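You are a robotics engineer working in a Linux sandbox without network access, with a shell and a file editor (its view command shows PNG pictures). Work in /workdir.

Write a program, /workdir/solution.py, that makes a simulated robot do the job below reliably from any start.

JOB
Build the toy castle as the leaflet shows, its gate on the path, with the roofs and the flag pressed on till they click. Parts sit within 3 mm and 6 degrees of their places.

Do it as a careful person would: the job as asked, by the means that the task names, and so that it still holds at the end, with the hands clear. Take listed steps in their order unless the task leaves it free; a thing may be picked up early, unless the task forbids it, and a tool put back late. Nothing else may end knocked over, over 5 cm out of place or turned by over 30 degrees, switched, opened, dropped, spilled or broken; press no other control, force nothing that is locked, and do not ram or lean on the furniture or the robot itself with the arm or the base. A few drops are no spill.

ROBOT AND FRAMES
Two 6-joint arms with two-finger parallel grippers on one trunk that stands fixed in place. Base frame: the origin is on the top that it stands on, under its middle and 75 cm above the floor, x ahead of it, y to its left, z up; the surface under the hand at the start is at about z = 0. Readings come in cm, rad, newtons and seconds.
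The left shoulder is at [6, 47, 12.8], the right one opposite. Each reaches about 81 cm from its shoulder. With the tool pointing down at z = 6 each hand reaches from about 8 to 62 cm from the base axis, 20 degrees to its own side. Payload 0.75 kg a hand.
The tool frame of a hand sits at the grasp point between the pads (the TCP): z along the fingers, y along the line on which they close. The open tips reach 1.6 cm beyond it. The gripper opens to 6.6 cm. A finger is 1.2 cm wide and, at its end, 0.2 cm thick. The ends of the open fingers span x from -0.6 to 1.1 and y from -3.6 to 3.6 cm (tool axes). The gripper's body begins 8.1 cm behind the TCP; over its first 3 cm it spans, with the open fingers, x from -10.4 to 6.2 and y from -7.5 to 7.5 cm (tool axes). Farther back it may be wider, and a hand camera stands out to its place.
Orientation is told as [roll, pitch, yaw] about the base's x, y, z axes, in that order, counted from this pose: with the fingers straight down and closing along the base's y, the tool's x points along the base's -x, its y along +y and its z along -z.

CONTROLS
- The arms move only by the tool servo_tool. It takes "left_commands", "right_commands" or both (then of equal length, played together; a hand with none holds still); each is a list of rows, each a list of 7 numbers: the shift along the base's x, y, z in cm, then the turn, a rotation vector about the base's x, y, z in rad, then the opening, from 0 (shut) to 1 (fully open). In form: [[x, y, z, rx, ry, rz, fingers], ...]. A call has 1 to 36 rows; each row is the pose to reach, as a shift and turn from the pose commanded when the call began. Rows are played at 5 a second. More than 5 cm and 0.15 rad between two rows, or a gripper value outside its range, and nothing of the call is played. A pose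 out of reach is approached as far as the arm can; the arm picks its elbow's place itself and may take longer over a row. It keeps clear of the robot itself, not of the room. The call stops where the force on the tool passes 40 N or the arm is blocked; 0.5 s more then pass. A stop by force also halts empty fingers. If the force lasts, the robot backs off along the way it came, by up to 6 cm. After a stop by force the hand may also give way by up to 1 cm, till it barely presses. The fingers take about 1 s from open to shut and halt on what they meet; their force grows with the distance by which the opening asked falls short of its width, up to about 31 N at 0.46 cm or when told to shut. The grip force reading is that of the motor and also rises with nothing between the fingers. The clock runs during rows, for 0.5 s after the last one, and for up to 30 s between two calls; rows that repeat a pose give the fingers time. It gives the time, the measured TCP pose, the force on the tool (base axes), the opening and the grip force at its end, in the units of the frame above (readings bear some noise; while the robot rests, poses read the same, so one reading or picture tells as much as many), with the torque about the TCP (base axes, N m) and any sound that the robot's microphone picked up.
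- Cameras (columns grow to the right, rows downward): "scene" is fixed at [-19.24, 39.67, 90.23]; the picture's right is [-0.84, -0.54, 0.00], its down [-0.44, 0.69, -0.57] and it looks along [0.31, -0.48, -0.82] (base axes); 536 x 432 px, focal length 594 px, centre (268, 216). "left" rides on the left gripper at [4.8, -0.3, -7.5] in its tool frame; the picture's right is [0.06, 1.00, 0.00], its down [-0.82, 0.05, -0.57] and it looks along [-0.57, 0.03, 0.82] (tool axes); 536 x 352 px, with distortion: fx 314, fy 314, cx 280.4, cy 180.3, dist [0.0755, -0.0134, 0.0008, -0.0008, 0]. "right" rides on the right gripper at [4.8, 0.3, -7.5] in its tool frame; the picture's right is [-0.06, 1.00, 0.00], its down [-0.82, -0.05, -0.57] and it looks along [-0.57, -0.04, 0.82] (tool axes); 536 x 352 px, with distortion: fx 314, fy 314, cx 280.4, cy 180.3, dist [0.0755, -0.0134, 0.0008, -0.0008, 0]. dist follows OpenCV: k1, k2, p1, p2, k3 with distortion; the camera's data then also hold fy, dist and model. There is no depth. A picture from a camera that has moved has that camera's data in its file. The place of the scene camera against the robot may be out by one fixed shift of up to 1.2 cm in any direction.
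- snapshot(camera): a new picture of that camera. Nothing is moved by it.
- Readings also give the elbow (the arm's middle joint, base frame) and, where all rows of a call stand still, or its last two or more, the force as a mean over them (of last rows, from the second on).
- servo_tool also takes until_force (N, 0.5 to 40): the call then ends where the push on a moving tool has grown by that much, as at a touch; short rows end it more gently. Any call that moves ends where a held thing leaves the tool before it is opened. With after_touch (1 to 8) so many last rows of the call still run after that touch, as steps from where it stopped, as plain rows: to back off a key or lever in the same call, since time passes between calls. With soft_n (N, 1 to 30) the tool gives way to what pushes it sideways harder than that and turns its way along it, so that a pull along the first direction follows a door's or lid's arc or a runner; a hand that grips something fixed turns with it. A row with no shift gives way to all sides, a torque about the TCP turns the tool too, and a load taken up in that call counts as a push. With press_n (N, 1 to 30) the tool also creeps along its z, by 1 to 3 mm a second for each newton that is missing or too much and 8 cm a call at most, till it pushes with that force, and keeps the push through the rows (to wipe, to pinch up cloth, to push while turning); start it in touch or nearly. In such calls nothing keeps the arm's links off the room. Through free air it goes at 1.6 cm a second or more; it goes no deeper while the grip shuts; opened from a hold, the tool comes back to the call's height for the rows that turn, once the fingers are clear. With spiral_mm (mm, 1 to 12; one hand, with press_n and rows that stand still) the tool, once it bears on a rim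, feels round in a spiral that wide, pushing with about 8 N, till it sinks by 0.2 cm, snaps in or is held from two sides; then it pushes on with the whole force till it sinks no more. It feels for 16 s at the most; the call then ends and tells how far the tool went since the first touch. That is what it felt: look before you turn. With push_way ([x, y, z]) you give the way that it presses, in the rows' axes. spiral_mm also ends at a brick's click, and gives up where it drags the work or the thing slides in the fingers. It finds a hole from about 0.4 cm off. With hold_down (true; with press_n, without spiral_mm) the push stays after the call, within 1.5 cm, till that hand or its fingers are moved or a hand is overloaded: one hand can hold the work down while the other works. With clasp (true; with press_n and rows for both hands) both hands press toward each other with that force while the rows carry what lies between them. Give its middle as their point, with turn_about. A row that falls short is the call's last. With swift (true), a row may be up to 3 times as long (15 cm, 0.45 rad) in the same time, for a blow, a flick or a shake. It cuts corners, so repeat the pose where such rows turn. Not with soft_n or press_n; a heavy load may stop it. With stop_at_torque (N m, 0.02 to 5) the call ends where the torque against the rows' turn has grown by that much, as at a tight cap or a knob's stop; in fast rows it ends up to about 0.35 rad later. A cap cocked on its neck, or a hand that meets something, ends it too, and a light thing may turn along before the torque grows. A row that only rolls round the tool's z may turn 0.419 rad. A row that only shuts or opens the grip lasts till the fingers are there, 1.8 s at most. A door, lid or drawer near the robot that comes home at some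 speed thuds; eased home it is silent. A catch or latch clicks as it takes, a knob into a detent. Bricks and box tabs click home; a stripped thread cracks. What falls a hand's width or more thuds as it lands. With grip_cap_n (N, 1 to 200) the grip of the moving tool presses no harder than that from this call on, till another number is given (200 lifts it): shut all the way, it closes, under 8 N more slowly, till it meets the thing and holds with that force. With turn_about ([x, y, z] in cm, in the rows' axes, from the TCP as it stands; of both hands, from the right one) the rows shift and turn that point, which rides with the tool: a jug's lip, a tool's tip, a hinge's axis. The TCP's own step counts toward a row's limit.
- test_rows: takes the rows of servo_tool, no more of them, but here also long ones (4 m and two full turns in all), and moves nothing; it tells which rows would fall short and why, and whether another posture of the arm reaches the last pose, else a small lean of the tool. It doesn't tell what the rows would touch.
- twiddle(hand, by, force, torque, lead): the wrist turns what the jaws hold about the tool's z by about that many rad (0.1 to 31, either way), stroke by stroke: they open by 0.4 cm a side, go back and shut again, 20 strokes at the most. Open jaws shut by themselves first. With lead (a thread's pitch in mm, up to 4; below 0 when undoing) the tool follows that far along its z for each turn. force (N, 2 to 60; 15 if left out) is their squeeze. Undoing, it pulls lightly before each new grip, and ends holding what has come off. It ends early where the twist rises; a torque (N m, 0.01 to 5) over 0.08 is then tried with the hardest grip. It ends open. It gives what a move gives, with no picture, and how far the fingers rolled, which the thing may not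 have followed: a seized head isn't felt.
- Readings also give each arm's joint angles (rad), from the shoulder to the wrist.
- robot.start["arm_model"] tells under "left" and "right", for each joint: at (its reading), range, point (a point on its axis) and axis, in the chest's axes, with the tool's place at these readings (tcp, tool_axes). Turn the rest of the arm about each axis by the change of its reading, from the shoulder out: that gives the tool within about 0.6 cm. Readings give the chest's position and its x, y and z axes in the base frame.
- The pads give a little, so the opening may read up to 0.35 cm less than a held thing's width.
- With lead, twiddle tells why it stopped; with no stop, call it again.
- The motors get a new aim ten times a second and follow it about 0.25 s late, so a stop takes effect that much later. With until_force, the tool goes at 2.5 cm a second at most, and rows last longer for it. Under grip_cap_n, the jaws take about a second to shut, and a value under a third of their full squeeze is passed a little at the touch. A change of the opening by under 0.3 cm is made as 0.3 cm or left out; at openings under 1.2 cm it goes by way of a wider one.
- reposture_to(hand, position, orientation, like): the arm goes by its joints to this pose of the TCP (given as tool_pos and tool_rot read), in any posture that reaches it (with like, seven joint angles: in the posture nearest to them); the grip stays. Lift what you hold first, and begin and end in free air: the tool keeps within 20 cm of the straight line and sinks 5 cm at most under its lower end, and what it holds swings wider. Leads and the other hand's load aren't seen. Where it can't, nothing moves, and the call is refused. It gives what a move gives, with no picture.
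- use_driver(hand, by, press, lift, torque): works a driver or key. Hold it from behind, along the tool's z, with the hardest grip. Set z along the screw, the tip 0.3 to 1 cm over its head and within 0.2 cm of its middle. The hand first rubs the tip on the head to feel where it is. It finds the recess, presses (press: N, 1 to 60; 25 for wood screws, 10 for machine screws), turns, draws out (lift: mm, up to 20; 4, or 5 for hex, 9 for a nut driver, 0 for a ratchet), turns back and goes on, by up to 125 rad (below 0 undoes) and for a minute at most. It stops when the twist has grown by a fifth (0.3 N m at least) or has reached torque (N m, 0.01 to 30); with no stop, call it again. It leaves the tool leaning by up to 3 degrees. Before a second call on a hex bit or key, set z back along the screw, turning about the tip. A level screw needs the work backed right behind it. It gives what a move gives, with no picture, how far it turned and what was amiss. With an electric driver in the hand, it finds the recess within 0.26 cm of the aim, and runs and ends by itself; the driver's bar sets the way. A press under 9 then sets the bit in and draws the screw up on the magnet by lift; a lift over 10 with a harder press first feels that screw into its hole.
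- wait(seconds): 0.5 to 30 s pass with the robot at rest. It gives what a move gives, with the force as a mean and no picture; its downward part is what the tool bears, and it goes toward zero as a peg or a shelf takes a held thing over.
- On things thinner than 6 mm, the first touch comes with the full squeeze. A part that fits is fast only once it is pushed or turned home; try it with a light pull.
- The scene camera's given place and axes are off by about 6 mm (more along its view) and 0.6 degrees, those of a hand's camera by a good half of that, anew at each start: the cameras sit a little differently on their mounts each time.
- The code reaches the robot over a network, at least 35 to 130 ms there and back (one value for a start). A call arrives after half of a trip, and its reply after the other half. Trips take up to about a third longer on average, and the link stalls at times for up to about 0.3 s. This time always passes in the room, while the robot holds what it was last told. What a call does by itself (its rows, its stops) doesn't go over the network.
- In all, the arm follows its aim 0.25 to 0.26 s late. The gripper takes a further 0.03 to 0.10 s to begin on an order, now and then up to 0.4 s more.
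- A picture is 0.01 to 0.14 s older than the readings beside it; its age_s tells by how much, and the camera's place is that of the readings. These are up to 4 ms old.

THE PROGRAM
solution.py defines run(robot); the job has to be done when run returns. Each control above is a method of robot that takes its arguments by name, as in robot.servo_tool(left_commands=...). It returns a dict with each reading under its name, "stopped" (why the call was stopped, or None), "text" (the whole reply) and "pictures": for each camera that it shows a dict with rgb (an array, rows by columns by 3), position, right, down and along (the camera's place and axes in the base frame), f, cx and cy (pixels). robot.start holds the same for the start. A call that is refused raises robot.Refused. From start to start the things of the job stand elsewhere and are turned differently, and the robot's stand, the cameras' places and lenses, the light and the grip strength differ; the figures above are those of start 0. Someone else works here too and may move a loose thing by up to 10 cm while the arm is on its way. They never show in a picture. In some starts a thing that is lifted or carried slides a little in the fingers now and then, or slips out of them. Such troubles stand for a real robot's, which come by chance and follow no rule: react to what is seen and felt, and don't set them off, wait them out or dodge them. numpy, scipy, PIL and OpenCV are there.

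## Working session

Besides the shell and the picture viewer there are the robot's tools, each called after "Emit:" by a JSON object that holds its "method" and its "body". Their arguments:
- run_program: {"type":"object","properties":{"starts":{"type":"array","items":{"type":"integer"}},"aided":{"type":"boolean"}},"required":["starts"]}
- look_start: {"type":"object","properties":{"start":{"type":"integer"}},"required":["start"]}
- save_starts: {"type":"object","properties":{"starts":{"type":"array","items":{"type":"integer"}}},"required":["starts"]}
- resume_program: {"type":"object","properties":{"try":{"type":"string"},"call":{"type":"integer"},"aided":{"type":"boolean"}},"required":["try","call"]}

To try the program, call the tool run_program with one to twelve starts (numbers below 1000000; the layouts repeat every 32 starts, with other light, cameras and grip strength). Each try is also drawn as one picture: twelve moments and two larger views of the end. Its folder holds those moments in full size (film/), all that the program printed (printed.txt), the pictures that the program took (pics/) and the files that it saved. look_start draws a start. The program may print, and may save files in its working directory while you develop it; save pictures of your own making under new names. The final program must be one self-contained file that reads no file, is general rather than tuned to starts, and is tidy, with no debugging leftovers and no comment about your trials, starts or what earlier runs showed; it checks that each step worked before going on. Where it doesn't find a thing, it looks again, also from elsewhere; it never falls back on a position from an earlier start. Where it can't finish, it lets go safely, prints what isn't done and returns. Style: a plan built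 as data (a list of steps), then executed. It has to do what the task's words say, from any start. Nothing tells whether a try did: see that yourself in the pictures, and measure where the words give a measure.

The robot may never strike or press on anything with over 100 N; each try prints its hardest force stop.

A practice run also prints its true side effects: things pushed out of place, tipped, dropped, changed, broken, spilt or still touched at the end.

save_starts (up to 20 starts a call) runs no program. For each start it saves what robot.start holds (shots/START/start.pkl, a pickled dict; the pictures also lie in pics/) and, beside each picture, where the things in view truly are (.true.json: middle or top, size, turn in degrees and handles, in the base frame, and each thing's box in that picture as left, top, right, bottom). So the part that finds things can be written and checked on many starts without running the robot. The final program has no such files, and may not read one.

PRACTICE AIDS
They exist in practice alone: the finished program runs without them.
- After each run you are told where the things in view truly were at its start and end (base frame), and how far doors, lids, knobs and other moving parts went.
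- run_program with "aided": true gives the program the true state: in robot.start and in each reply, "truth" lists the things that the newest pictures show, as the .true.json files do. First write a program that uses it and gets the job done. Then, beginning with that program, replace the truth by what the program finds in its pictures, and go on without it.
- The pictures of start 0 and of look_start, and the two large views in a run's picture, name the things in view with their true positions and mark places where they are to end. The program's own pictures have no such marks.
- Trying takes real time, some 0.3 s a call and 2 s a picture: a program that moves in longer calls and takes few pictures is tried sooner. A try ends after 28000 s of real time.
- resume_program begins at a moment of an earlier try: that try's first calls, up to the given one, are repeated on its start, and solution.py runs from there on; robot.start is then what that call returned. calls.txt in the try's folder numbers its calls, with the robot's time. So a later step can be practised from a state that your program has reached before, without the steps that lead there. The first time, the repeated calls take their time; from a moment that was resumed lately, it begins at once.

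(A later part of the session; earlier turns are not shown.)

```bash
cd /workdir && cat src/65_parts.py src/70_plan.py src/75_choice.py src/60_room.py
```

```text
# ---------------------------------------------------------------- kinds of parts and their grips

TIP = 1.6


@dataclass
class Pinch:
    """Two opposite spots of a part; depths tell how far the fingertips may reach past them."""
    point: tuple
    axis: np.ndarray
    width: float
    cost: float = 0.0
    depths: tuple = (0.8,)


class Grips:
    """The poses of the tool, in a part's frame, in which the fingers hold it."""

    def __init__(self, shape, pinches):
        rows = []
        for pinch in pinches:
            down = -Z if abs(pinch.axis[2]) < 0.9 else Y
            for angle, flip, depth in itertools.product(np.arange(0, 360, 15) * DEG, (-1, 1), pinch.depths):
                y, z = flip * pinch.axis, pose(turn=angle * pinch.axis)[:3, :3] @ down
                tool = frame(pinch.point, cross(y, z), y, z) @ pose((-PAD[0], 0, depth - TIP))
                rows.append((tool, pinch.width, pinch.cost + pinch.depths[0] - depth, PAD + (TIP - depth) * Z))
        tools, widths, costs, spots = map(np.array, zip(*rows))
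        free = np.all([clearance(hand_clouds(backed(tools, by), widths + more), [(shape.bulk, np.eye(4))], 0.1) > 0.03
                       for by, more in ((0, 0.7), (0.8, 1.4), (1.8, 1.4), (3.0, 1.4))], axis=0)
        self.tools, self.widths, self.costs, self.spots = tools[free], widths[free], costs[free], spots[free]
        self.spans = np.minimum(self.widths + 1.7, WIDEST)


def turns(count):
    return [placed(yaw=2 * PI * k / count) for k in range(count)]


class Kind:
    """A kind of thing.

    It is the same in each of its twin turns about z, and looks nearly the same in alike turns, or
    when turned over. It can rest with each of downs pointing down.
    """

    def __init__(self, name, shape, twins=1, alike=1, over=False, downs=(-Z,), pinches=()):
        self.name, self.shape, self.downs, self.pinches = name, shape, downs, pinches
        self.twins = turns(twins)
        flip = turned_about(np.eye(4), shape.solid.high[2] / 2 * Z, PI * X)
        self.alike = [T @ F for F in [np.eye(4), flip][:1 + over] for T in turns(alike)]

    @cached_property
    def grips(self):
        return Grips(self.shape, self.pinches)

    @cached_property
    def rests(self):
        """For each way of resting, the poses that look different, with the middle over the origin."""
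        rests = []
        for down in self.downs:
            T = pose(turn=unit(cross(down, -Z) + 1e-9 * X) * np.arccos(-unit(down)[2]))
            T = shifted(T, -np.r_[apply(T, self.shape.solid.middle)[:2], apply(T, self.shape.solid.corners)[:, 2].min()])
            count = sum(abs((T @ A @ B @ inv(T))[2, 2] - 1) < 1e-6 for A in self.alike for B in self.twins)
            rests.append([turn @ T for turn in turns(30)[:30 // count]])
        return rests


def tower_kind(name, height, windows):
    return Kind(name, tower_shape(height, windows), alike=6, over=True, downs=(-Z, Y), pinches=[
        Pinch((0, 0, z), axis, 4.4, cost + 0.3 * (abs(axis[1]) < 0.9))
        for axis in ring(1, 0, 6, PI / 6)[:3] for z, cost in ((height - 1.6, 0.0), (2.2, 1.0))])


def roof_kind(name, shape):
    return Kind(name, shape, twins=6, downs=(-Z, unit((0, 4.0, 2.5))), pinches=[
        Pinch((0, 0, 0.5), axis, 5.2, 0.0, (0.3, 0.1)) for axis in ring(1, 0, 6, PI / 6)[:3]])


BASE, BOARD = Kind("base", base_shape(), alike=3), Kind("board", board_shape(), alike=2)
LEAFLET = Kind("leaflet", leaflet_shape())
TALL_TOWER, SHORT_TOWER = tower_kind("tall tower", 10.4, [4.3, 7.35]), tower_kind("short tower", 7.8, [4.3])
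WALL = Kind("wall", wall_shape(), twins=2, over=True, downs=(Y, -Z), pinches=[
    *(Pinch((x, 0, 3.7), Y, 0.6, 0.15 * abs(x)) for x in (-3.8, -1.7, 0, 1.7, 3.8)),
    *(Pinch((x, 0, 2.65), Z, 5.3, 0.5, (0.8, 0.15)) for x in (-3.4, 0, 3.4))])
GATE = Kind("gate", gate_shape(), twins=2, downs=(-Z, Y, Z), pinches=[
    *(Pinch((x, 0, 4.8), Y, 1.6, 0.15 * abs(x)) for x in (-1.7, 0, 1.7)),
    *(Pinch((x, 0, 3.5), Y, 0.6, 1.0, (0.5,)) for x in (-4.0, 4.0)),
    *(Pinch((x, 0, 2.9), Z, 5.8, 0.5, (0.6,)) for x in (-1.9, 1.9))])
PORTCULLIS = Kind("portcullis", portcullis_shape(), twins=2, over=True, downs=(Y,), pinches=[
    *(Pinch((0, 0, z), Y, 0.3, cost, (0.6,)) for z, cost in ((6.6, 0.0), (3.6, 1.0))),
    *(Pinch((0, 0, z), X, 3.4, 1.0, (0.6, 0.05)) for z in (6.6, 2.5))])
DARK_ROOF = roof_kind("dark roof", roof_shape("dark", top=4.9, crown=0.09))
RED_ROOF = roof_kind("red roof", roof_shape("red", top=4.2, crown=0.56, pin=0.21))
FLAG = Kind("flag", flag_shape(), downs=((0.08, 1, 0.05), (0.08, -1, 0.05), -Z), pinches=[
    *(Pinch((0, 0, 0.6), axis, 1.3, 0.2, (0.5, 0.3)) for axis in (X, Y)),
    *(Pinch((0, 0, 2.2), axis, 0.48, 0.0, (0.5, 0.25)) for axis in (X, Y)),
    Pinch((0, 0, 4.4), Y, 0.48, 1.0, (0.5,))])
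SLOTS = {WALL: [placed(-3.9, y, 0.9) for y in (-5.0, 0.0, 5.0)], PORTCULLIS: [placed(6.5, 4.0, 0.9)]}


# ---------------------------------------------------------------- the leaflet's steps

@dataclass(eq=False)
class Step:
    """One part to be set in.

    Steps under one number of the leaflet may be taken in any order.
    place is its pose on the base. Each guide names an earlier part that takes it in, the spot of
    the new part that enters there, and how far over its place the new part then is.
    """
    number: int
    name: str
    kind: Kind
    place: np.ndarray
    guides: list
    clicks: bool = False
    slides: bool = False


def socket(bearing, height=0.5):
    """A pose over a socket of the base, facing its middle."""
    return placed(yaw=bearing * DEG) @ placed(13 / np.sqrt(3), 0, height, PI)


def side(bearing, height=1.33):
    """A pose between two sockets, its x running anticlockwise."""
    return placed(yaw=bearing * DEG) @ placed(6.5 / np.sqrt(3), 0, height, PI / 2)


def around(name, height):
    return [(name, (x, 0, 0), height) for x in (-1.5, 1.5)]


def between(first, second, heights):
    return [(first, (-4.6, 0, 0), heights[0]), (second, (4.6, 0, 0), heights[1])]


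PLAN = [
    Step(2, "tall tower", TALL_TOWER, socket(90), around("base", 0.83)),
    Step(2, "left tower", SHORT_TOWER, socket(210), around("base", 0.83)),
    Step(2, "right tower", SHORT_TOWER, socket(330), around("base", 0.83)),
    Step(3, "left wall", WALL, side(150), between("tall tower", "left tower", (9.57, 6.97)), slides=True),
    Step(3, "right wall", WALL, side(30), between("right tower", "tall tower", (6.97, 9.57)), slides=True),
    Step(4, "gate", GATE, side(270), between("left tower", "right tower", (6.97, 6.97)), slides=True),
    Step(5, "portcullis", PORTCULLIS, side(270), around("gate", 5.8), slides=True),
    Step(6, "left roof", DARK_ROOF, socket(210, 7.7), around("left tower", 0.6), clicks=True),
    Step(6, "right roof", DARK_ROOF, socket(330, 7.7), around("right tower", 0.6), clicks=True),
    Step(6, "red roof", RED_ROOF, socket(90, 10.3), around("tall tower", 0.6), clicks=True),
    Step(7, "flag", FLAG, socket(90, 14.5), [("red roof", (0, 0, 0), 0.7)], clicks=True),
]


# ---------------------------------------------------------------- choosing hands and grips

SKEWS = [(0.0, np.zeros(3))] + [(cost, sign * angle * DEG * axis) for sign in (-1, 1) for cost, angle, axis in (
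    (1.0, 7, X), (2.0, 14, X), (3.5, 21, X), (1.5, 15, Z), (3.0, 28, Z))]
HANDOVER_COST = 3.0
BACK = 4.5


def ease(room, arm, stages, widths, obstacles):
    """What it costs to take the bare hand through these stages of poses; infinite where it cannot go."""
    stages = np.array(stages)
    q = arm.joints(stages)
    spare = arm.chain.room(q).min(axis=0)
    good = (spare > 0.025) & (stages[0, :, 2, 2] < -0.1) & (np.ptp(q, axis=0).max(axis=1) < 1.2)
    free = np.where(good, 0.6, -1.0)
    for one in q:
        if good.any():
            free[good] = np.minimum(free[good], room.clear(arm, one[good], obstacles, 0.6, widths[good]))
            good = free > 0.03
    lean = np.arccos(np.clip(-stages[0, :, 2, 2], -1, 1))
    cramped = 4 * np.maximum(0.2 - spare, 0) + 3 * np.maximum(1.0 - q[..., 2].min(axis=0), 0)
    return np.where(good, lean ** 2 + cramped + 1.5 * (0.6 - free), np.inf)


def picks(room, arm, part):
    """For each grip, what it costs to pick the part up so, and the tool's pose in the part's frame.

    Where the hand cannot stand square to a free part it stands askew, and the part turns as it is gripped.
    """
    grips, obstacles = part.kind.grips, room.obstacles(arm, [part], alone=True)
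    costs, chosen = np.full(len(grips.tools), np.inf), grips.tools.copy()
    for extra, turn in SKEWS if part.parent is None else SKEWS[:1]:
        which = np.flatnonzero(costs > extra + grips.costs + 1)
        askew = pose(turn=turn)
        tools = grips.tools[which] @ shifted(np.tile(askew, (len(which), 1, 1)),
                                             grips.spots[which] - apply(askew, grips.spots[which]))
        there, spans = part.pose @ tools, np.minimum(grips.spans[which] + extra, WIDEST)
        cost = extra + grips.costs[which] + ease(
            room, arm, [there, backed(there, BACK / 2), backed(there, BACK), shifted(there, 3 * Z)], spans, obstacles)
        better = cost < costs[which]
        if better.any():
            better[better] = clearance(hand_clouds(tools[better], spans[better]), [(part.shape.bulk, np.eye(4))], 0.3) > 0.25
        costs[which[better]], chosen[which[better]] = cost[better], tools[better]
    return costs, chosen


def puts(room, arm, part, step, seat, tools, widths):
    """For each of these grips, what it costs to set the part in so, in which turn, and how high it is let go."""
    obstacles = room.obstacles(arm, [part], alone=True)
    top = max(height for _, _, height in step.guides) + 1.5
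    costs, ways = np.full(len(tools), np.inf), [None] * len(tools)
    for short, twin in itertools.product((0.0, 1.2, 2.5, 4.0) if step.slides else (0.0,), part.kind.twins):
        which = np.flatnonzero(costs > 1.5 * short + 1)
        there = shifted(seat @ twin, short * Z) @ tools[which]
        stages = [there, backed(there, BACK / 2), backed(there, BACK)]
        stages += [shifted(there, (top - short) * share * Z) for share in (0.3, 0.6, 1.0)]
        cost = 1.5 * short + (short > 0) + 2 * ease(room, arm, stages, np.minimum(widths[which] + 1.2, WIDEST), obstacles)
        for k in np.flatnonzero(cost < costs[which]):
            costs[which[k]], ways[which[k]] = cost[k], (twin, short)
    return costs, ways


def hands_apart(grip, width, grips, which):
    """How far a second hand at these grips stays from one that holds the part, as the one comes and the other goes."""
    tools, apart = grips.tools[which], np.zeros(len(which))
    good = tools[:, :3, 2] @ grip[:3, 2] < 0.7
    apart[good] = 1.0
    for coming, going in ((0, 0), (2, 0), (BACK, 0), (0, 2), (0, BACK)):
        if good.any():
            giver = [(solid, backed(grip, going) @ T) for solid, T in gripper(min(width + 1.2, WIDEST))]
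            giver += [(solid, grip @ T) for solid, T in gripper(width)[:2]]
            movers = hand_clouds(backed(tools[good], coming), grips.spans[which][good] - 0.5)
            apart[good] = np.minimum(apart[good], clearance(movers, giver, 1.0))
            good = apart > 0.3
    return apart


def meeting(room, giver, grip, other_grip, part):
    """A pose of the part in the air at which both hands have their grips, or None."""
    taker, count = room.other(giver), 6000
    poses = np.tile(np.eye(4), (count, 1, 1))
    poses[:, :3, :3] = Rotation.from_quat(room.random.normal(size=(count, 4))).as_matrix()
    poses[:, :3, 3] = room.random.uniform((16, -22, 12), (40, 22, 28), (count, 3))
    costs, joints = 0.03 * poses[:, 2, 3], []
    for arm, tool, back in ((giver, grip, BACK), (taker, other_grip, 2 * BACK)):
        q = arm.joints(np.array([poses @ tool, poses @ backed(tool, back)]))
        spare = np.where(np.ptp(q, axis=0).max(axis=1) < 1.0, arm.chain.room(q).min(axis=0), -1.0)
        costs += np.where(spare > 0.06, 4 * np.maximum(0.3 - spare, 0) + 0.3 * np.abs(q[0, :, 3]), np.inf)
        joints.append(q)
    costs += 0.05 * np.maximum(16 - np.linalg.norm(poses[:, :2, 3] - room.base.pose[:2, 3], axis=1), 0)
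    around_them = room.obstacles(giver, [part], alone=True)
    for k in np.argsort(costs)[:min(25, np.isfinite(costs).sum())]:
        links = giver.solids(joints[0][0, k])[:3]
        if (clearance([(part.shape.cloud, poses[k:k + 1])], around_them, 3.0)[0] >= 3.0
                and room.clear(giver, joints[0][:, k], around_them, 3.0, WIDEST).min() >= 3.0
                and room.clear(taker, joints[1][:, k], around_them + links, 3.0, WIDEST).min() >= 3.0):
            return poses[k]
    return None


def handover(room, giver, part, grip, width, wanted):
    """The cheapest way to pass the part on: its cost, the other hand's grip and where they meet.

    wanted tells what each grip of the other hand is going to cost from then on.
    """
    grips, which = part.kind.grips, np.flatnonzero(np.isfinite(wanted))
    apart = hands_apart(grip, width, grips, which)
    costs = np.where(apart > 0.3, HANDOVER_COST + wanted[which] + 2 * (1 - apart), np.inf)
    for k in np.argsort(costs)[:min(6, np.isfinite(costs).sum())]:
        T = meeting(room, giver, grip, grips.tools[which[k]], part)
        if T is not None:
            return costs[k], which[k], T
    return np.inf, None, None


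def resting_place(room, arm, part):
    """A pose on a free spot of the table in which the hand can leave the part that it holds, or None."""
    kind, obstacles, count = part.kind, room.obstacles(arm, alone=True), 4000
    points = room.floor(2.0)
    points = room.random.choice(points[room.usable_floor(points)], count)
    rests = [(way, some[0] @ A @ B) for way, some in enumerate(kind.rests) for A in kind.alike for B in kind.twins
             if abs(apply(some[0] @ A @ B, kind.shape.solid.corners)[:, 2].min()) < 0.05 and (way or A[2, 2] > 0)]
    drawn = room.random.integers(len(rests), size=count)
    poses = shifted(spin("z", room.random.uniform(-PI, PI, count)) @ np.array([T for _, T in rests])[drawn], points)
    costs = 2.0 * np.array([way for way, _ in rests])[drawn] + 0.12 * np.hypot(points[:, 0] - 30, np.abs(points[:, 1]) - 18)
    tools = poses @ inv(part.local)
    which = np.flatnonzero((arm.chain.room(arm.joints(tools)) > 0.1) & (tools[:, 2, 2] < -0.1))
    if len(which):
        which = which[clearance([(kind.shape.cloud, poses[which])], obstacles[1:], 3.0) >= 3.0][:300]
    if len(which):
        stages = [tools[which], backed(tools[which], BACK), shifted(tools[which], 3 * Z)]
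        costs = costs[which] + 2 * ease(room, arm, stages, np.full(len(which), min(arm.width + 1.3, WIDEST)), obstacles)
    return poses[which[costs.argmin()]] if len(which) and np.isfinite(costs.min()) else None


class Choice:
    """Knows for one part which grips of which hand lead to its seat, at once or by way of the other hand."""

    def __init__(self, room, part, step, seat):
        self.room, self.part, self.grips = room, part, part.kind.grips
        self.direct = {arm: self.grips.costs + puts(room, arm, part, step, seat, self.grips.tools, self.grips.widths)[0]
                       for arm in room.arms}

    @cached_property
    def roundabout(self):
        """What each grip costs if the part is passed on once more from it."""
        everyone, costs = np.arange(len(self.grips.tools)), {}
        for arm in self.room.arms:
            then = self.direct[self.room.other(arm)]
            costs[arm] = np.full(len(everyone), np.inf)
            for k in np.argsort(then)[:min(5, np.isfinite(then).sum())]:
                apart = hands_apart(self.grips.tools[k], self.grips.widths[k], self.grips, everyone)
                cost = then[k] + HANDOVER_COST + self.grips.costs + 2 * (1 - apart)
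                costs[arm] = np.minimum(costs[arm], np.where(apart > 0.5, cost, np.inf))
        return costs

    def pass_on(self, arm, grip, width, twice):
        wanted = self.roundabout if twice else self.direct
        return handover(self.room, arm, self.part, grip, width, wanted[self.room.other(arm)])

    def pick(self, shunned=()):
        """The best start: its cost, the arm, the grip's number and the tool's pose in the part's frame."""
        starts, best = [], (np.inf, None, None, None)
        for arm in self.room.arms:
            costs, tools = picks(self.room, arm, self.part)
            starts += [(costs[k] + 1.5 * shunned.count((arm, k)), arm, k, tools[k]) for k in np.flatnonzero(np.isfinite(costs))]
        starts.sort(key=lambda start: start[0])
        for cost, arm, k, tool in starts:
            best = min(best, (cost + self.direct[arm][k], arm, k, tool), key=lambda start: start[0])
        for twice in (False, True):
            for cost, arm, k, tool in starts[:8 if twice else 16]:
                if cost + (1 + twice) * (HANDOVER_COST + 0.5) < best[0]:
                    cost += self.pass_on(arm, self.grips.tools[k], self.grips.widths[k], twice)[0]
                    best = min(best, (cost, arm, k, tool), key=lambda start: start[0])
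        if best[0] == np.inf and starts and any(np.isfinite(costs).any() for costs in self.direct.values()):
            return (starts[0][0] + 10 * HANDOVER_COST, *starts[0][1:])
        return best


# ---------------------------------------------------------------- moving about the room

TABLE = Solid([box(-80, 120, -120, 120, -50, 0)])
POLE = Solid([np.vstack([ring(5.5, 0, 12), ring(5.5, 100, 12) - (15, 0, 0)])])
MARGIN = 2.0
LEVERS = np.array([45.0, 45.0, 35.0, 20.0, 22.0, 9.0])
GAZE = np.array([-0.42, 0.0, 0.907])


def backed(tools, by):
    return tools @ pose((0, 0, -by))


def tilted(yaw, lean=0.0, toward=0.0):
    """The tool pointing down, turned by yaw, its wrist then leant toward that bearing."""
    return pose(turn=lean * np.array([-np.sin(toward), np.cos(toward), 0])) @ placed(yaw=yaw) @ spin("y", PI)


class Room:
    """The arms and the things, and ways between them."""

    def __init__(self, robot):
        self.robot = robot
        self.arms = [Arm(robot, side) for side in ("left", "right")]
        self.things, self.unseen = [], []
        self.random = np.random.default_rng(0)
        self.bound(59.0, -57.0, 54.0)

    def bound(self, far, right, left):
        """Sets the table's edges. Walls stand at the far and the right one, and another table at the left."""
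        self.edges = (far, right, left)
        self.walls = [(Solid([corners]), np.eye(4)) for corners in (
            box(far, 200, -200, 200, -50, 200), box(-200, 200, -200, right, -50, 200), box(-200, 200, left + 16, 200, -50, 200))]

    def floor(self, step):
        """A grid of points over the table."""
        far, right, left = self.edges
        return np.stack(np.broadcast_arrays(np.arange(far - 80, far, step)[:, None], np.arange(right, left, step), 0.0), axis=-1)

    def usable_floor(self, points):
        """Tells for points of the table whether a part may lie there and be reached."""
        far, right, left = self.edges
        x, y = points[..., 0], points[..., 1]
        shoulder = np.min([np.linalg.norm(points[..., :2] - arm.chain.root[:2, 3], axis=-1) for arm in self.arms], axis=0)
        return ((11.5 < shoulder) & (shoulder < 66) & (np.hypot(x, y) > 6) & (max(far - 78, -8) < x) & (x < far - 2)
                & (right + 2 < y) & (y < left - 1.5))

    def all_of(self, kind):
        return [thing for thing in self.things if thing.kind is kind]

    def forget(self, thing):
        """Strikes a thing, and what rides on it, off the list of those whose places are known."""
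        self.things = [other for other in self.things if thing not in other.lineage()]

    def other(self, arm):
        return self.arms[arm is self.arms[0]]

    def obstacles(self, arm, but=(), alone=False):
        """What this arm must not touch; alone, the other arm is taken to have made way."""
        things = [t for t in self.things if t is not arm.held and t not in but]
        others = self.other(arm).solids()
        return ([(TABLE, np.eye(4)), (POLE, np.eye(4))] + arm.solids()[:1] + others[:1 if alone else None]
                + [(t.shape.bulk, t.pose) for t in things] + self.walls + self.unseen)

    def clear(self, arm, q, obstacles, enough=MARGIN, widths=None):
        """How far the arm is from the obstacles at each of these joint angles.

        It is taken as it is now, with what it holds, or else bare with its fingers at these widths.
        """
        _, _, wrists, _, tools = arm.chain.links(q + arm.offsets)
        movers = hand_clouds(tools, arm.width if widths is None else widths) + [(FOREARM_CLOUD, wrists)]
        if arm.held and widths is None:
            movers.append((arm.held.shape.cloud, tools @ arm.held.local))
        return clearance(movers, obstacles, enough)

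    def usable(self, arm, poses, obstacles, margin=MARGIN):
        """The joint angles for these poses of the tool, and which of them are in reach and free."""
        q = arm.joints(poses)
        good = arm.chain.room(q) > 0.03
        if good.any():
            good[good] = self.clear(arm, q[good], obstacles, margin) >= margin
        return q, good

    def route(self, arm, goal):
        """Joint angles that lead freely to the goal, or None."""
        obstacles = self.obstacles(arm)
        ends = np.array([arm.q, goal])
        tips = arm.tool(ends)[:, :3, 3]
        at_ends = self.clear(arm, ends, obstacles) - 0.15
        least_room = min(0.0, arm.chain.room(ends).min() - 0.01)

        def free(a, b):
            q = np.linspace(a, b, 2 + int(np.abs(a - b) @ LEVERS / 2.5))
            if arm.chain.room(q).min() < least_room:
                return False
            away = np.linalg.norm(arm.tool(q)[:, None, :3, 3] - tips, axis=2)
            need = np.minimum(MARGIN, (at_ends + 0.2 * away).min(axis=1))
            return (self.clear(arm, q, obstacles) >= need).all()

        if free(*ends):
            return [goal]
        raised = [end + up * np.array([0, -1, fold, 0, 0.5, 0]) for end in ends
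                  for up, fold in ((0.12, 0), (0.3, 0.3), (0.55, 0.5), (0.8, 0.9))]
        mixed = ends[0] + self.random.uniform(-0.1, 1.1, (60, 6)) * (ends[1] - ends[0])
        mixed += self.random.normal((0, -0.4, 0.15, 0, 0, 0), (0.15, 0.3, 0.3, 0.2, 0.3, 0.3), (60, 6))
        drawn = arm.joints(np.array([shifted(backed(T, back), up * Z) for T in arm.tool(ends)
                                     for back, up in ((0, 4), (0, 9), (4, 0), (9, 0))]))
        stops = np.vstack([raised, drawn, mixed])
        stops[:, 4] = np.clip(stops[:, 4], 0.3, 2.0)
        stops = stops[arm.chain.room(stops) > 0]
        stops = np.vstack([ends, stops[self.clear(arm, stops, obstacles) >= MARGIN]])
        lengths = np.linalg.norm((stops[:, None] - stops) * LEVERS, axis=2) + 3
        lengths[0, 1] = lengths[1, 0] = np.inf
        checked = set()
        for _ in range(300):
            distance, before = dijkstra(lengths, indices=0, return_predecessors=True)
            if not np.isfinite(distance[1]):
                break
            way = [1]
            while way[0] != 0:
                way.insert(0, before[way[0]])
            for i, j in zip(way, way[1:]):
                if (i, j) not in checked and not free(stops[i], stops[j]):
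                    lengths[i, j] = lengths[j, i] = np.inf
                    break
                checked.add((i, j))
            else:
                return list(stops[way[1:]])
        return None

    def travel(self, arm, goal):
        """Takes the arm to these joint angles; the other arm makes way if it has to."""
        other = self.other(arm)
        if arm.chain.room(goal) < -0.04:
            raise Trouble(f"a pose is out of the {arm.side} arm's reach")
        path = self.route(arm, goal) if self.clear(arm, goal[None], other.solids())[0] >= MARGIN else None
        if path is None:
            if not other.held:
                self.park(other)
            path = self.route(arm, goal)
        if path is None:
            raise Trouble(f"no free way for the {arm.side} arm")
        arm.expect(arm.follow(path))

    def park(self, arm):
        """Folds the arm up at its own side."""
        goal = np.array([0.15 * arm.chain.inward, -0.55, 1.75, 0, 1.6, 0])
        if np.abs(arm.q - goal).max() > 0.1:
            path = self.route(arm, goal)
            if path is None or not arm.follow(path):
                raise Trouble(f"the {arm.side} arm cannot make way")

    def look(self, arm):
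        return arm.look(self.other(arm).solids() + [(POLE, np.eye(4))])

    def gazes(self, arm, points, near, far, most_lean, count):
        """Poses of the tool, drawn by lot, from which the camera has one of these points in plain view."""
        poses = []
        for point in self.random.choice(np.reshape(points, (-1, 3)), count):
            yaw, lean, toward, distance = self.random.uniform((-PI, 0, -PI, near), (PI, most_lean, PI, far))
            T = tilted(yaw, lean, toward)
            poses.append(shifted(T, point - apply(T, arm.eye[:3, 3] + distance * GAZE)))
        return np.array(poses)

    def best_gazes(self, arm, poses, things, loose, wanted, count=40):
        """Joint angles for some of these poses; first those from which a look at the things leaves the least doubt.

        loose holds the weights with which nodes are known so far; the rows of wanted tell how
        what is to be measured changes when they move.
        """
        q, good = self.usable(arm, poses, self.obstacles(arm), MARGIN + 0.7)
        valid, screens = arm.lens.past_fingers(arm.eye, arm.width), self.other(arm).solids()
        ranked = []
        for k in np.flatnonzero(good)[:count]:
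            sight = Sight(arm, Node(poses[k]), valid, screens)
            weight = block_diag(*loose.values(), trust(0.15, 0.006))
            for thing in things:
                which = sight.visible(thing.shape, thing.pose, solids_of(self.things, thing))
                points, _, normals, _ = sight.edges(thing.shape, thing.pose, which)
                rows = sight.slopes(thing, points, normals, [*loose, sight.hand]) if len(which) else weight[:0]
                weight = weight + rows.T @ rows / 2
            doubt = np.sqrt(np.trace(wanted @ np.linalg.inv(weight)[:-6, :-6] @ wanted.T)) * (1 + np.abs(q[k] - arm.q).max() / 12)
            ranked.append((doubt, k))
        return [q[k] for _, k in sorted(ranked)]

    def widest_gaze(self, points, wishes, near, far, arms=None):
        """The arm and the joint angles from which the most is seen of these points, or None."""
        best = (0.0, None)
        for arm in (arm for arm in arms or self.arms if not arm.held):
            other = self.other(arm)
            poses = self.gazes(arm, self.random.choice(points, 100, p=wishes / wishes.sum()), near, far, 0.7, 500)
            q, good = self.usable(arm, poses, self.obstacles(arm, alone=not other.held), MARGIN + 0.5)
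            valid = arm.lens.past_fingers(arm.eye, arm.width)
            screens = [(t.shape.bulk, t.pose) for t in self.things] + [(POLE, np.eye(4))] + other.solids()[:None if other.held else 1]
            for k in np.flatnonzero(good & (np.abs(q[:, 3]) < 1.3))[:40]:
                sight = Sight(arm, Node(poses[k]), valid, arm.solids(q[k])[:2])
                gain = wishes @ sight.coverage(points, screens, 1.2 * far) / (1 + np.abs(q[k] - arm.q).max() / 15)
                best = max(best, (gain, (arm, q[k])), key=lambda entry: entry[0])
        return best[1]

    def telling_postures(self, arm, point, near, far, count):
        """Postures that look at a point in ways that tell the most about the arm's errors, in a short order."""
        poses = self.gazes(arm, point, near, far, 0.75, 500)
        q, good = self.usable(arm, poses, self.obstacles(arm, alone=True), 3.5)
        q = q[good & (poses[:, 2, :3] @ GAZE < -0.7) & (np.abs(q[:, 3]) < 1.2)]
        effects = [np.hstack([arm.chain.jacobian(one), adjoint(arm.eye)]) for one in q]
        gains = np.array([effect.T @ STANCE @ effect for effect in effects])
        known, chosen = np.diag(1 / np.square(JOINT_SPREAD + EYE_SPREAD)), []
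        for _ in range(min(count, len(q))):
            best = int(np.argmax(np.linalg.slogdet(known + gains)[1]))
            known, gains[best] = known + gains[best], 0
            chosen.append(q[best])
        order = [arm.q]
        while chosen:
            order.append(chosen.pop(int(np.argmin([np.abs(one - order[-1]).max() for one in chosen]))))
        return order[1:]
```

```bash
cd /workdir && cat dev/full.py dev/mk.sh dev/lg.sh dev/exbase.py dev/util.py dev/ld.py
```

```text
_run=run
def run(robot):
    import traceback
    try: _run(robot)
    except Exception: print(traceback.format_exc()); _print('CRASH')
#!/bin/bash
cd /workdir; cat src/*.py dev/util.py dev/exbase.py "$@" > solution.py; python3 -m py_compile solution.py
#!/bin/bash
# lg.sh RUN START FROM_REGEX [N]
grep -v "^      \|sighting\|reply.*{'stops so far': '[^']*'}" runs/$1_start$2/log.txt | awk "/$3/{p=1} p" | sed 's/  */ /g; s/np.float64//g; s/the commanded pose is now the measured one//' | cut -c1-${5:-170} | head -${4:-80}
NM={'castle base':BASE,'short tower':SHORT_TOWER,'tall tower':TALL_TOWER,'castle wall':WALL,'gate wall':GATE,'portcullis':PORTCULLIS,'tower roof':DARK_ROOF,'slotted board':BOARD,'toy flag':FLAG,'leaflet':LEAFLET}
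def from_truth(room,truth):
    for t in truth:
        if t['name'] not in NM: continue
        T=truth_pose(t); k=NM[t['name']]
        if k in(FLAG,GATE) and t['tilt']>60:
            T=placed(*t['centre'],t['yaw']*DEG)@pose(turn=(PI/2,0,0))@pose(-k.shape.solid.middle); T[2,3]=.64 if k is FLAG else .8
        room.things.append(Thing(k,T))
    room.base=[t for t in room.things if t.kind is BASE][0]
def truth_of(st):
    import glob,json; out=[]
    for f in glob.glob(f'/workdir/shots/{st}/pics/*.true.json'):
        for t in json.load(open(f))['things']:
            if not any(t['name']==u['name'] and t['centre']==u['centre'] for u in out): out.append(t)
    return out
def _mod():
    import types; m=types.ModuleType('<run_path>'); m.__dict__.update(globals()); sys.modules['<run_path>']=m
KEYS={'stopped','text','time','chest position','chest axes','pictures','truth','stops so far'}|{s+k for s in('left','right') for k in('_tool_pos','_tool_rot','_wrist_force','_moment','_width','_grasp_force','_joint angles','_elbow')}
def extra(r): return {k:v for k,v in r.items() if k not in KEYS and 'mean force' not in k and 'allow' not in k and v is not None} or ''
def TRACE(a,T,point,behind):
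    off=apply(a.hand.pose,point)-apply(T,point); print(f'      {off[0]*10:5.1f} {off[1]*10:5.1f} z{off[2]*10:6.1f} b{behind*10:4.1f} P{a.push():5.1f}/{a.free_push or 0:4.1f}',(rotvec(a.hand.pose[:3,:3]@T[:3,:3].T)*1000).round(0))
IMS=[]
def SHOW(tag,views,things,room,*more):
    print(f'   [{len(IMS)}] t{max(a.reply["time"] for a in room.arms):.0f}',tag,*more)
    for v in views:
        im=draw(v,things,3,things[:1],400,room.things,40 if tag=='watch' else 15); cv2.putText(im,f'{len(IMS)} {tag} {v.arm.side}',(3,14),0,.5,(0,255,255),1)
        cv2.imwrite(f'im{len(IMS):03d}.jpg',im); IMS.append(0)
def NOTE(F,point,f):
    t=f.thing; print(f'  note {point[:2].round(0)} {f.merit:.2f} lead {f.lead:.0f}',t and t.kind.name,t and six(t.pose),'views',len(F.views))
KN={k.name:k for k in list(NM.values())+[RED_ROOF]}
class P(pickle.Pickler):
    def persistent_id(self,o):
        if isinstance(o,Kind): return ('k',o.name)
        if isinstance(o,Shape): return ('s',[k.name for k in KN.values() if k.shape is o][0])
        if o is self.robot: return ('r',0)
class U(pickle.Unpickler):
    def persistent_load(self,p): return KN[p[1]] if p[0]=='k' else KN[p[1]].shape if p[0]=='s' else self.robot
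    def find_class(self,m,n): return globals()[n] if m in('<run_path>','__main__') else super().find_class(m,n)
def save(b,name,robot=None):
    _mod(); p=P(open(name,'wb')); p.robot=robot or b.room.robot; p.dump(b)
View.__getstate__=lambda s:{k:v for k,v in s.__dict__.items() if k in('arm','hand','valid','screens','lens','camera','q','rgb','truth','tag','time')}
View.__setstate__=lambda s,d:s.__dict__.update(d,tints={})
def load(robot,name):
    u=U(open(name,'rb')); u.robot=robot; return u.load()

NKEEP=[0]
def KEEP(b):
    room=b.room; print('SAVED',NKEEP[0],'t',max(a.reply['time'] for a in room.arms),'cpu',round(time.process_time()),'things',len(room.things))
    keep=b.finder.views; b.finder.views=[]; save(b,f's{NKEEP[0]}.pkl'); b.finder.views=keep; NKEEP[0]+=1
import pickle,time,sys,os,copy
np.set_printoptions(precision=3,suppress=True,linewidth=200)
def draw(view,things,S=3,crop=None,size=400,allthings=None,pad=8,gamma=1):
    im=cv2.resize(view.rgb,None,fx=S,fy=S,interpolation=cv2.INTER_CUBIC)[:,:,::-1].copy(); U=[]
    if gamma!=1: im=((im/255.)**gamma*255).astype(np.uint8)
    for th in things:
        w=view.visible(th.shape,th.pose,solids_of(allthings or things,th))
        if len(w)<1: continue
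        p,uv,n,ol=view.edges(th.shape,th.pose,w); d,st=view.nearest_edge(uv,n,ol,th.shape.colour,.7)
        if crop is not None and th in crop: U.append(uv)
        for u,dd,o in zip(uv,d,st):
            cv2.circle(im,tuple(np.round(((u+.5)*S-.5)*8).astype(int)),9,(255,255,0) if o>.08 and abs(dd)<1 else (255,0,255),-1,cv2.LINE_AA,3)
    if U:
        U=np.vstack(U); c=(U.min(0)+U.max(0))/2*S; r=(np.ptp(U,axis=0).max()/2+pad)*S
        im=cv2.warpAffine(im,np.array([[size/2/r,0,size/2-c[0]*size/2/r],[0,size/2/r,size/2-c[1]*size/2/r]]),(size,size),flags=cv2.INTER_AREA)
    elif crop is not None: im=np.zeros((size,size,3),np.uint8)
    else: im=cv2.resize(im,None,fx=size/im.shape[1],fy=size/im.shape[1],interpolation=cv2.INTER_AREA)
    return im[::-1,::-1].copy()
def montage(ims,nc,out='/workdir/view/a.png'):
    ims=list(ims)
    while len(ims)%nc: ims.append(ims[0]*0)
    cv2.imwrite(out,np.vstack([np.hstack(ims[i:i+nc]) for i in range(0,len(ims),nc)]))
def truth_pose(t):
    c=t['centre']; T=placed(c[0],c[1],t['foot_top_z'][0],t['yaw']*DEG)
    if t['name']=='castle base': T=T@placed(0,-1.85)
    return T
def six(T): return np.r_[T[:3,3],rotvec(T)/DEG].round(2)

if 'run_path' in __name__:
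    _log=open('log.txt','w',buffering=1); _print=print
    def print(*a,**k): _print(*a,**k,file=_log)
exec(open('/workdir/dev/lib.py').read()); exec(open('/workdir/dev/exbase.py').read())
import re
def last(run,st,n=None):
    fs=sorted(glob.glob(f'/workdir/runs/{run}_start{st}/s[0-9]*.pkl'),key=lambda f:int(re.findall(r's(\d+)\.pkl',f)[0]))
    return load(None,fs[-1] if n is None else fs[n])
```

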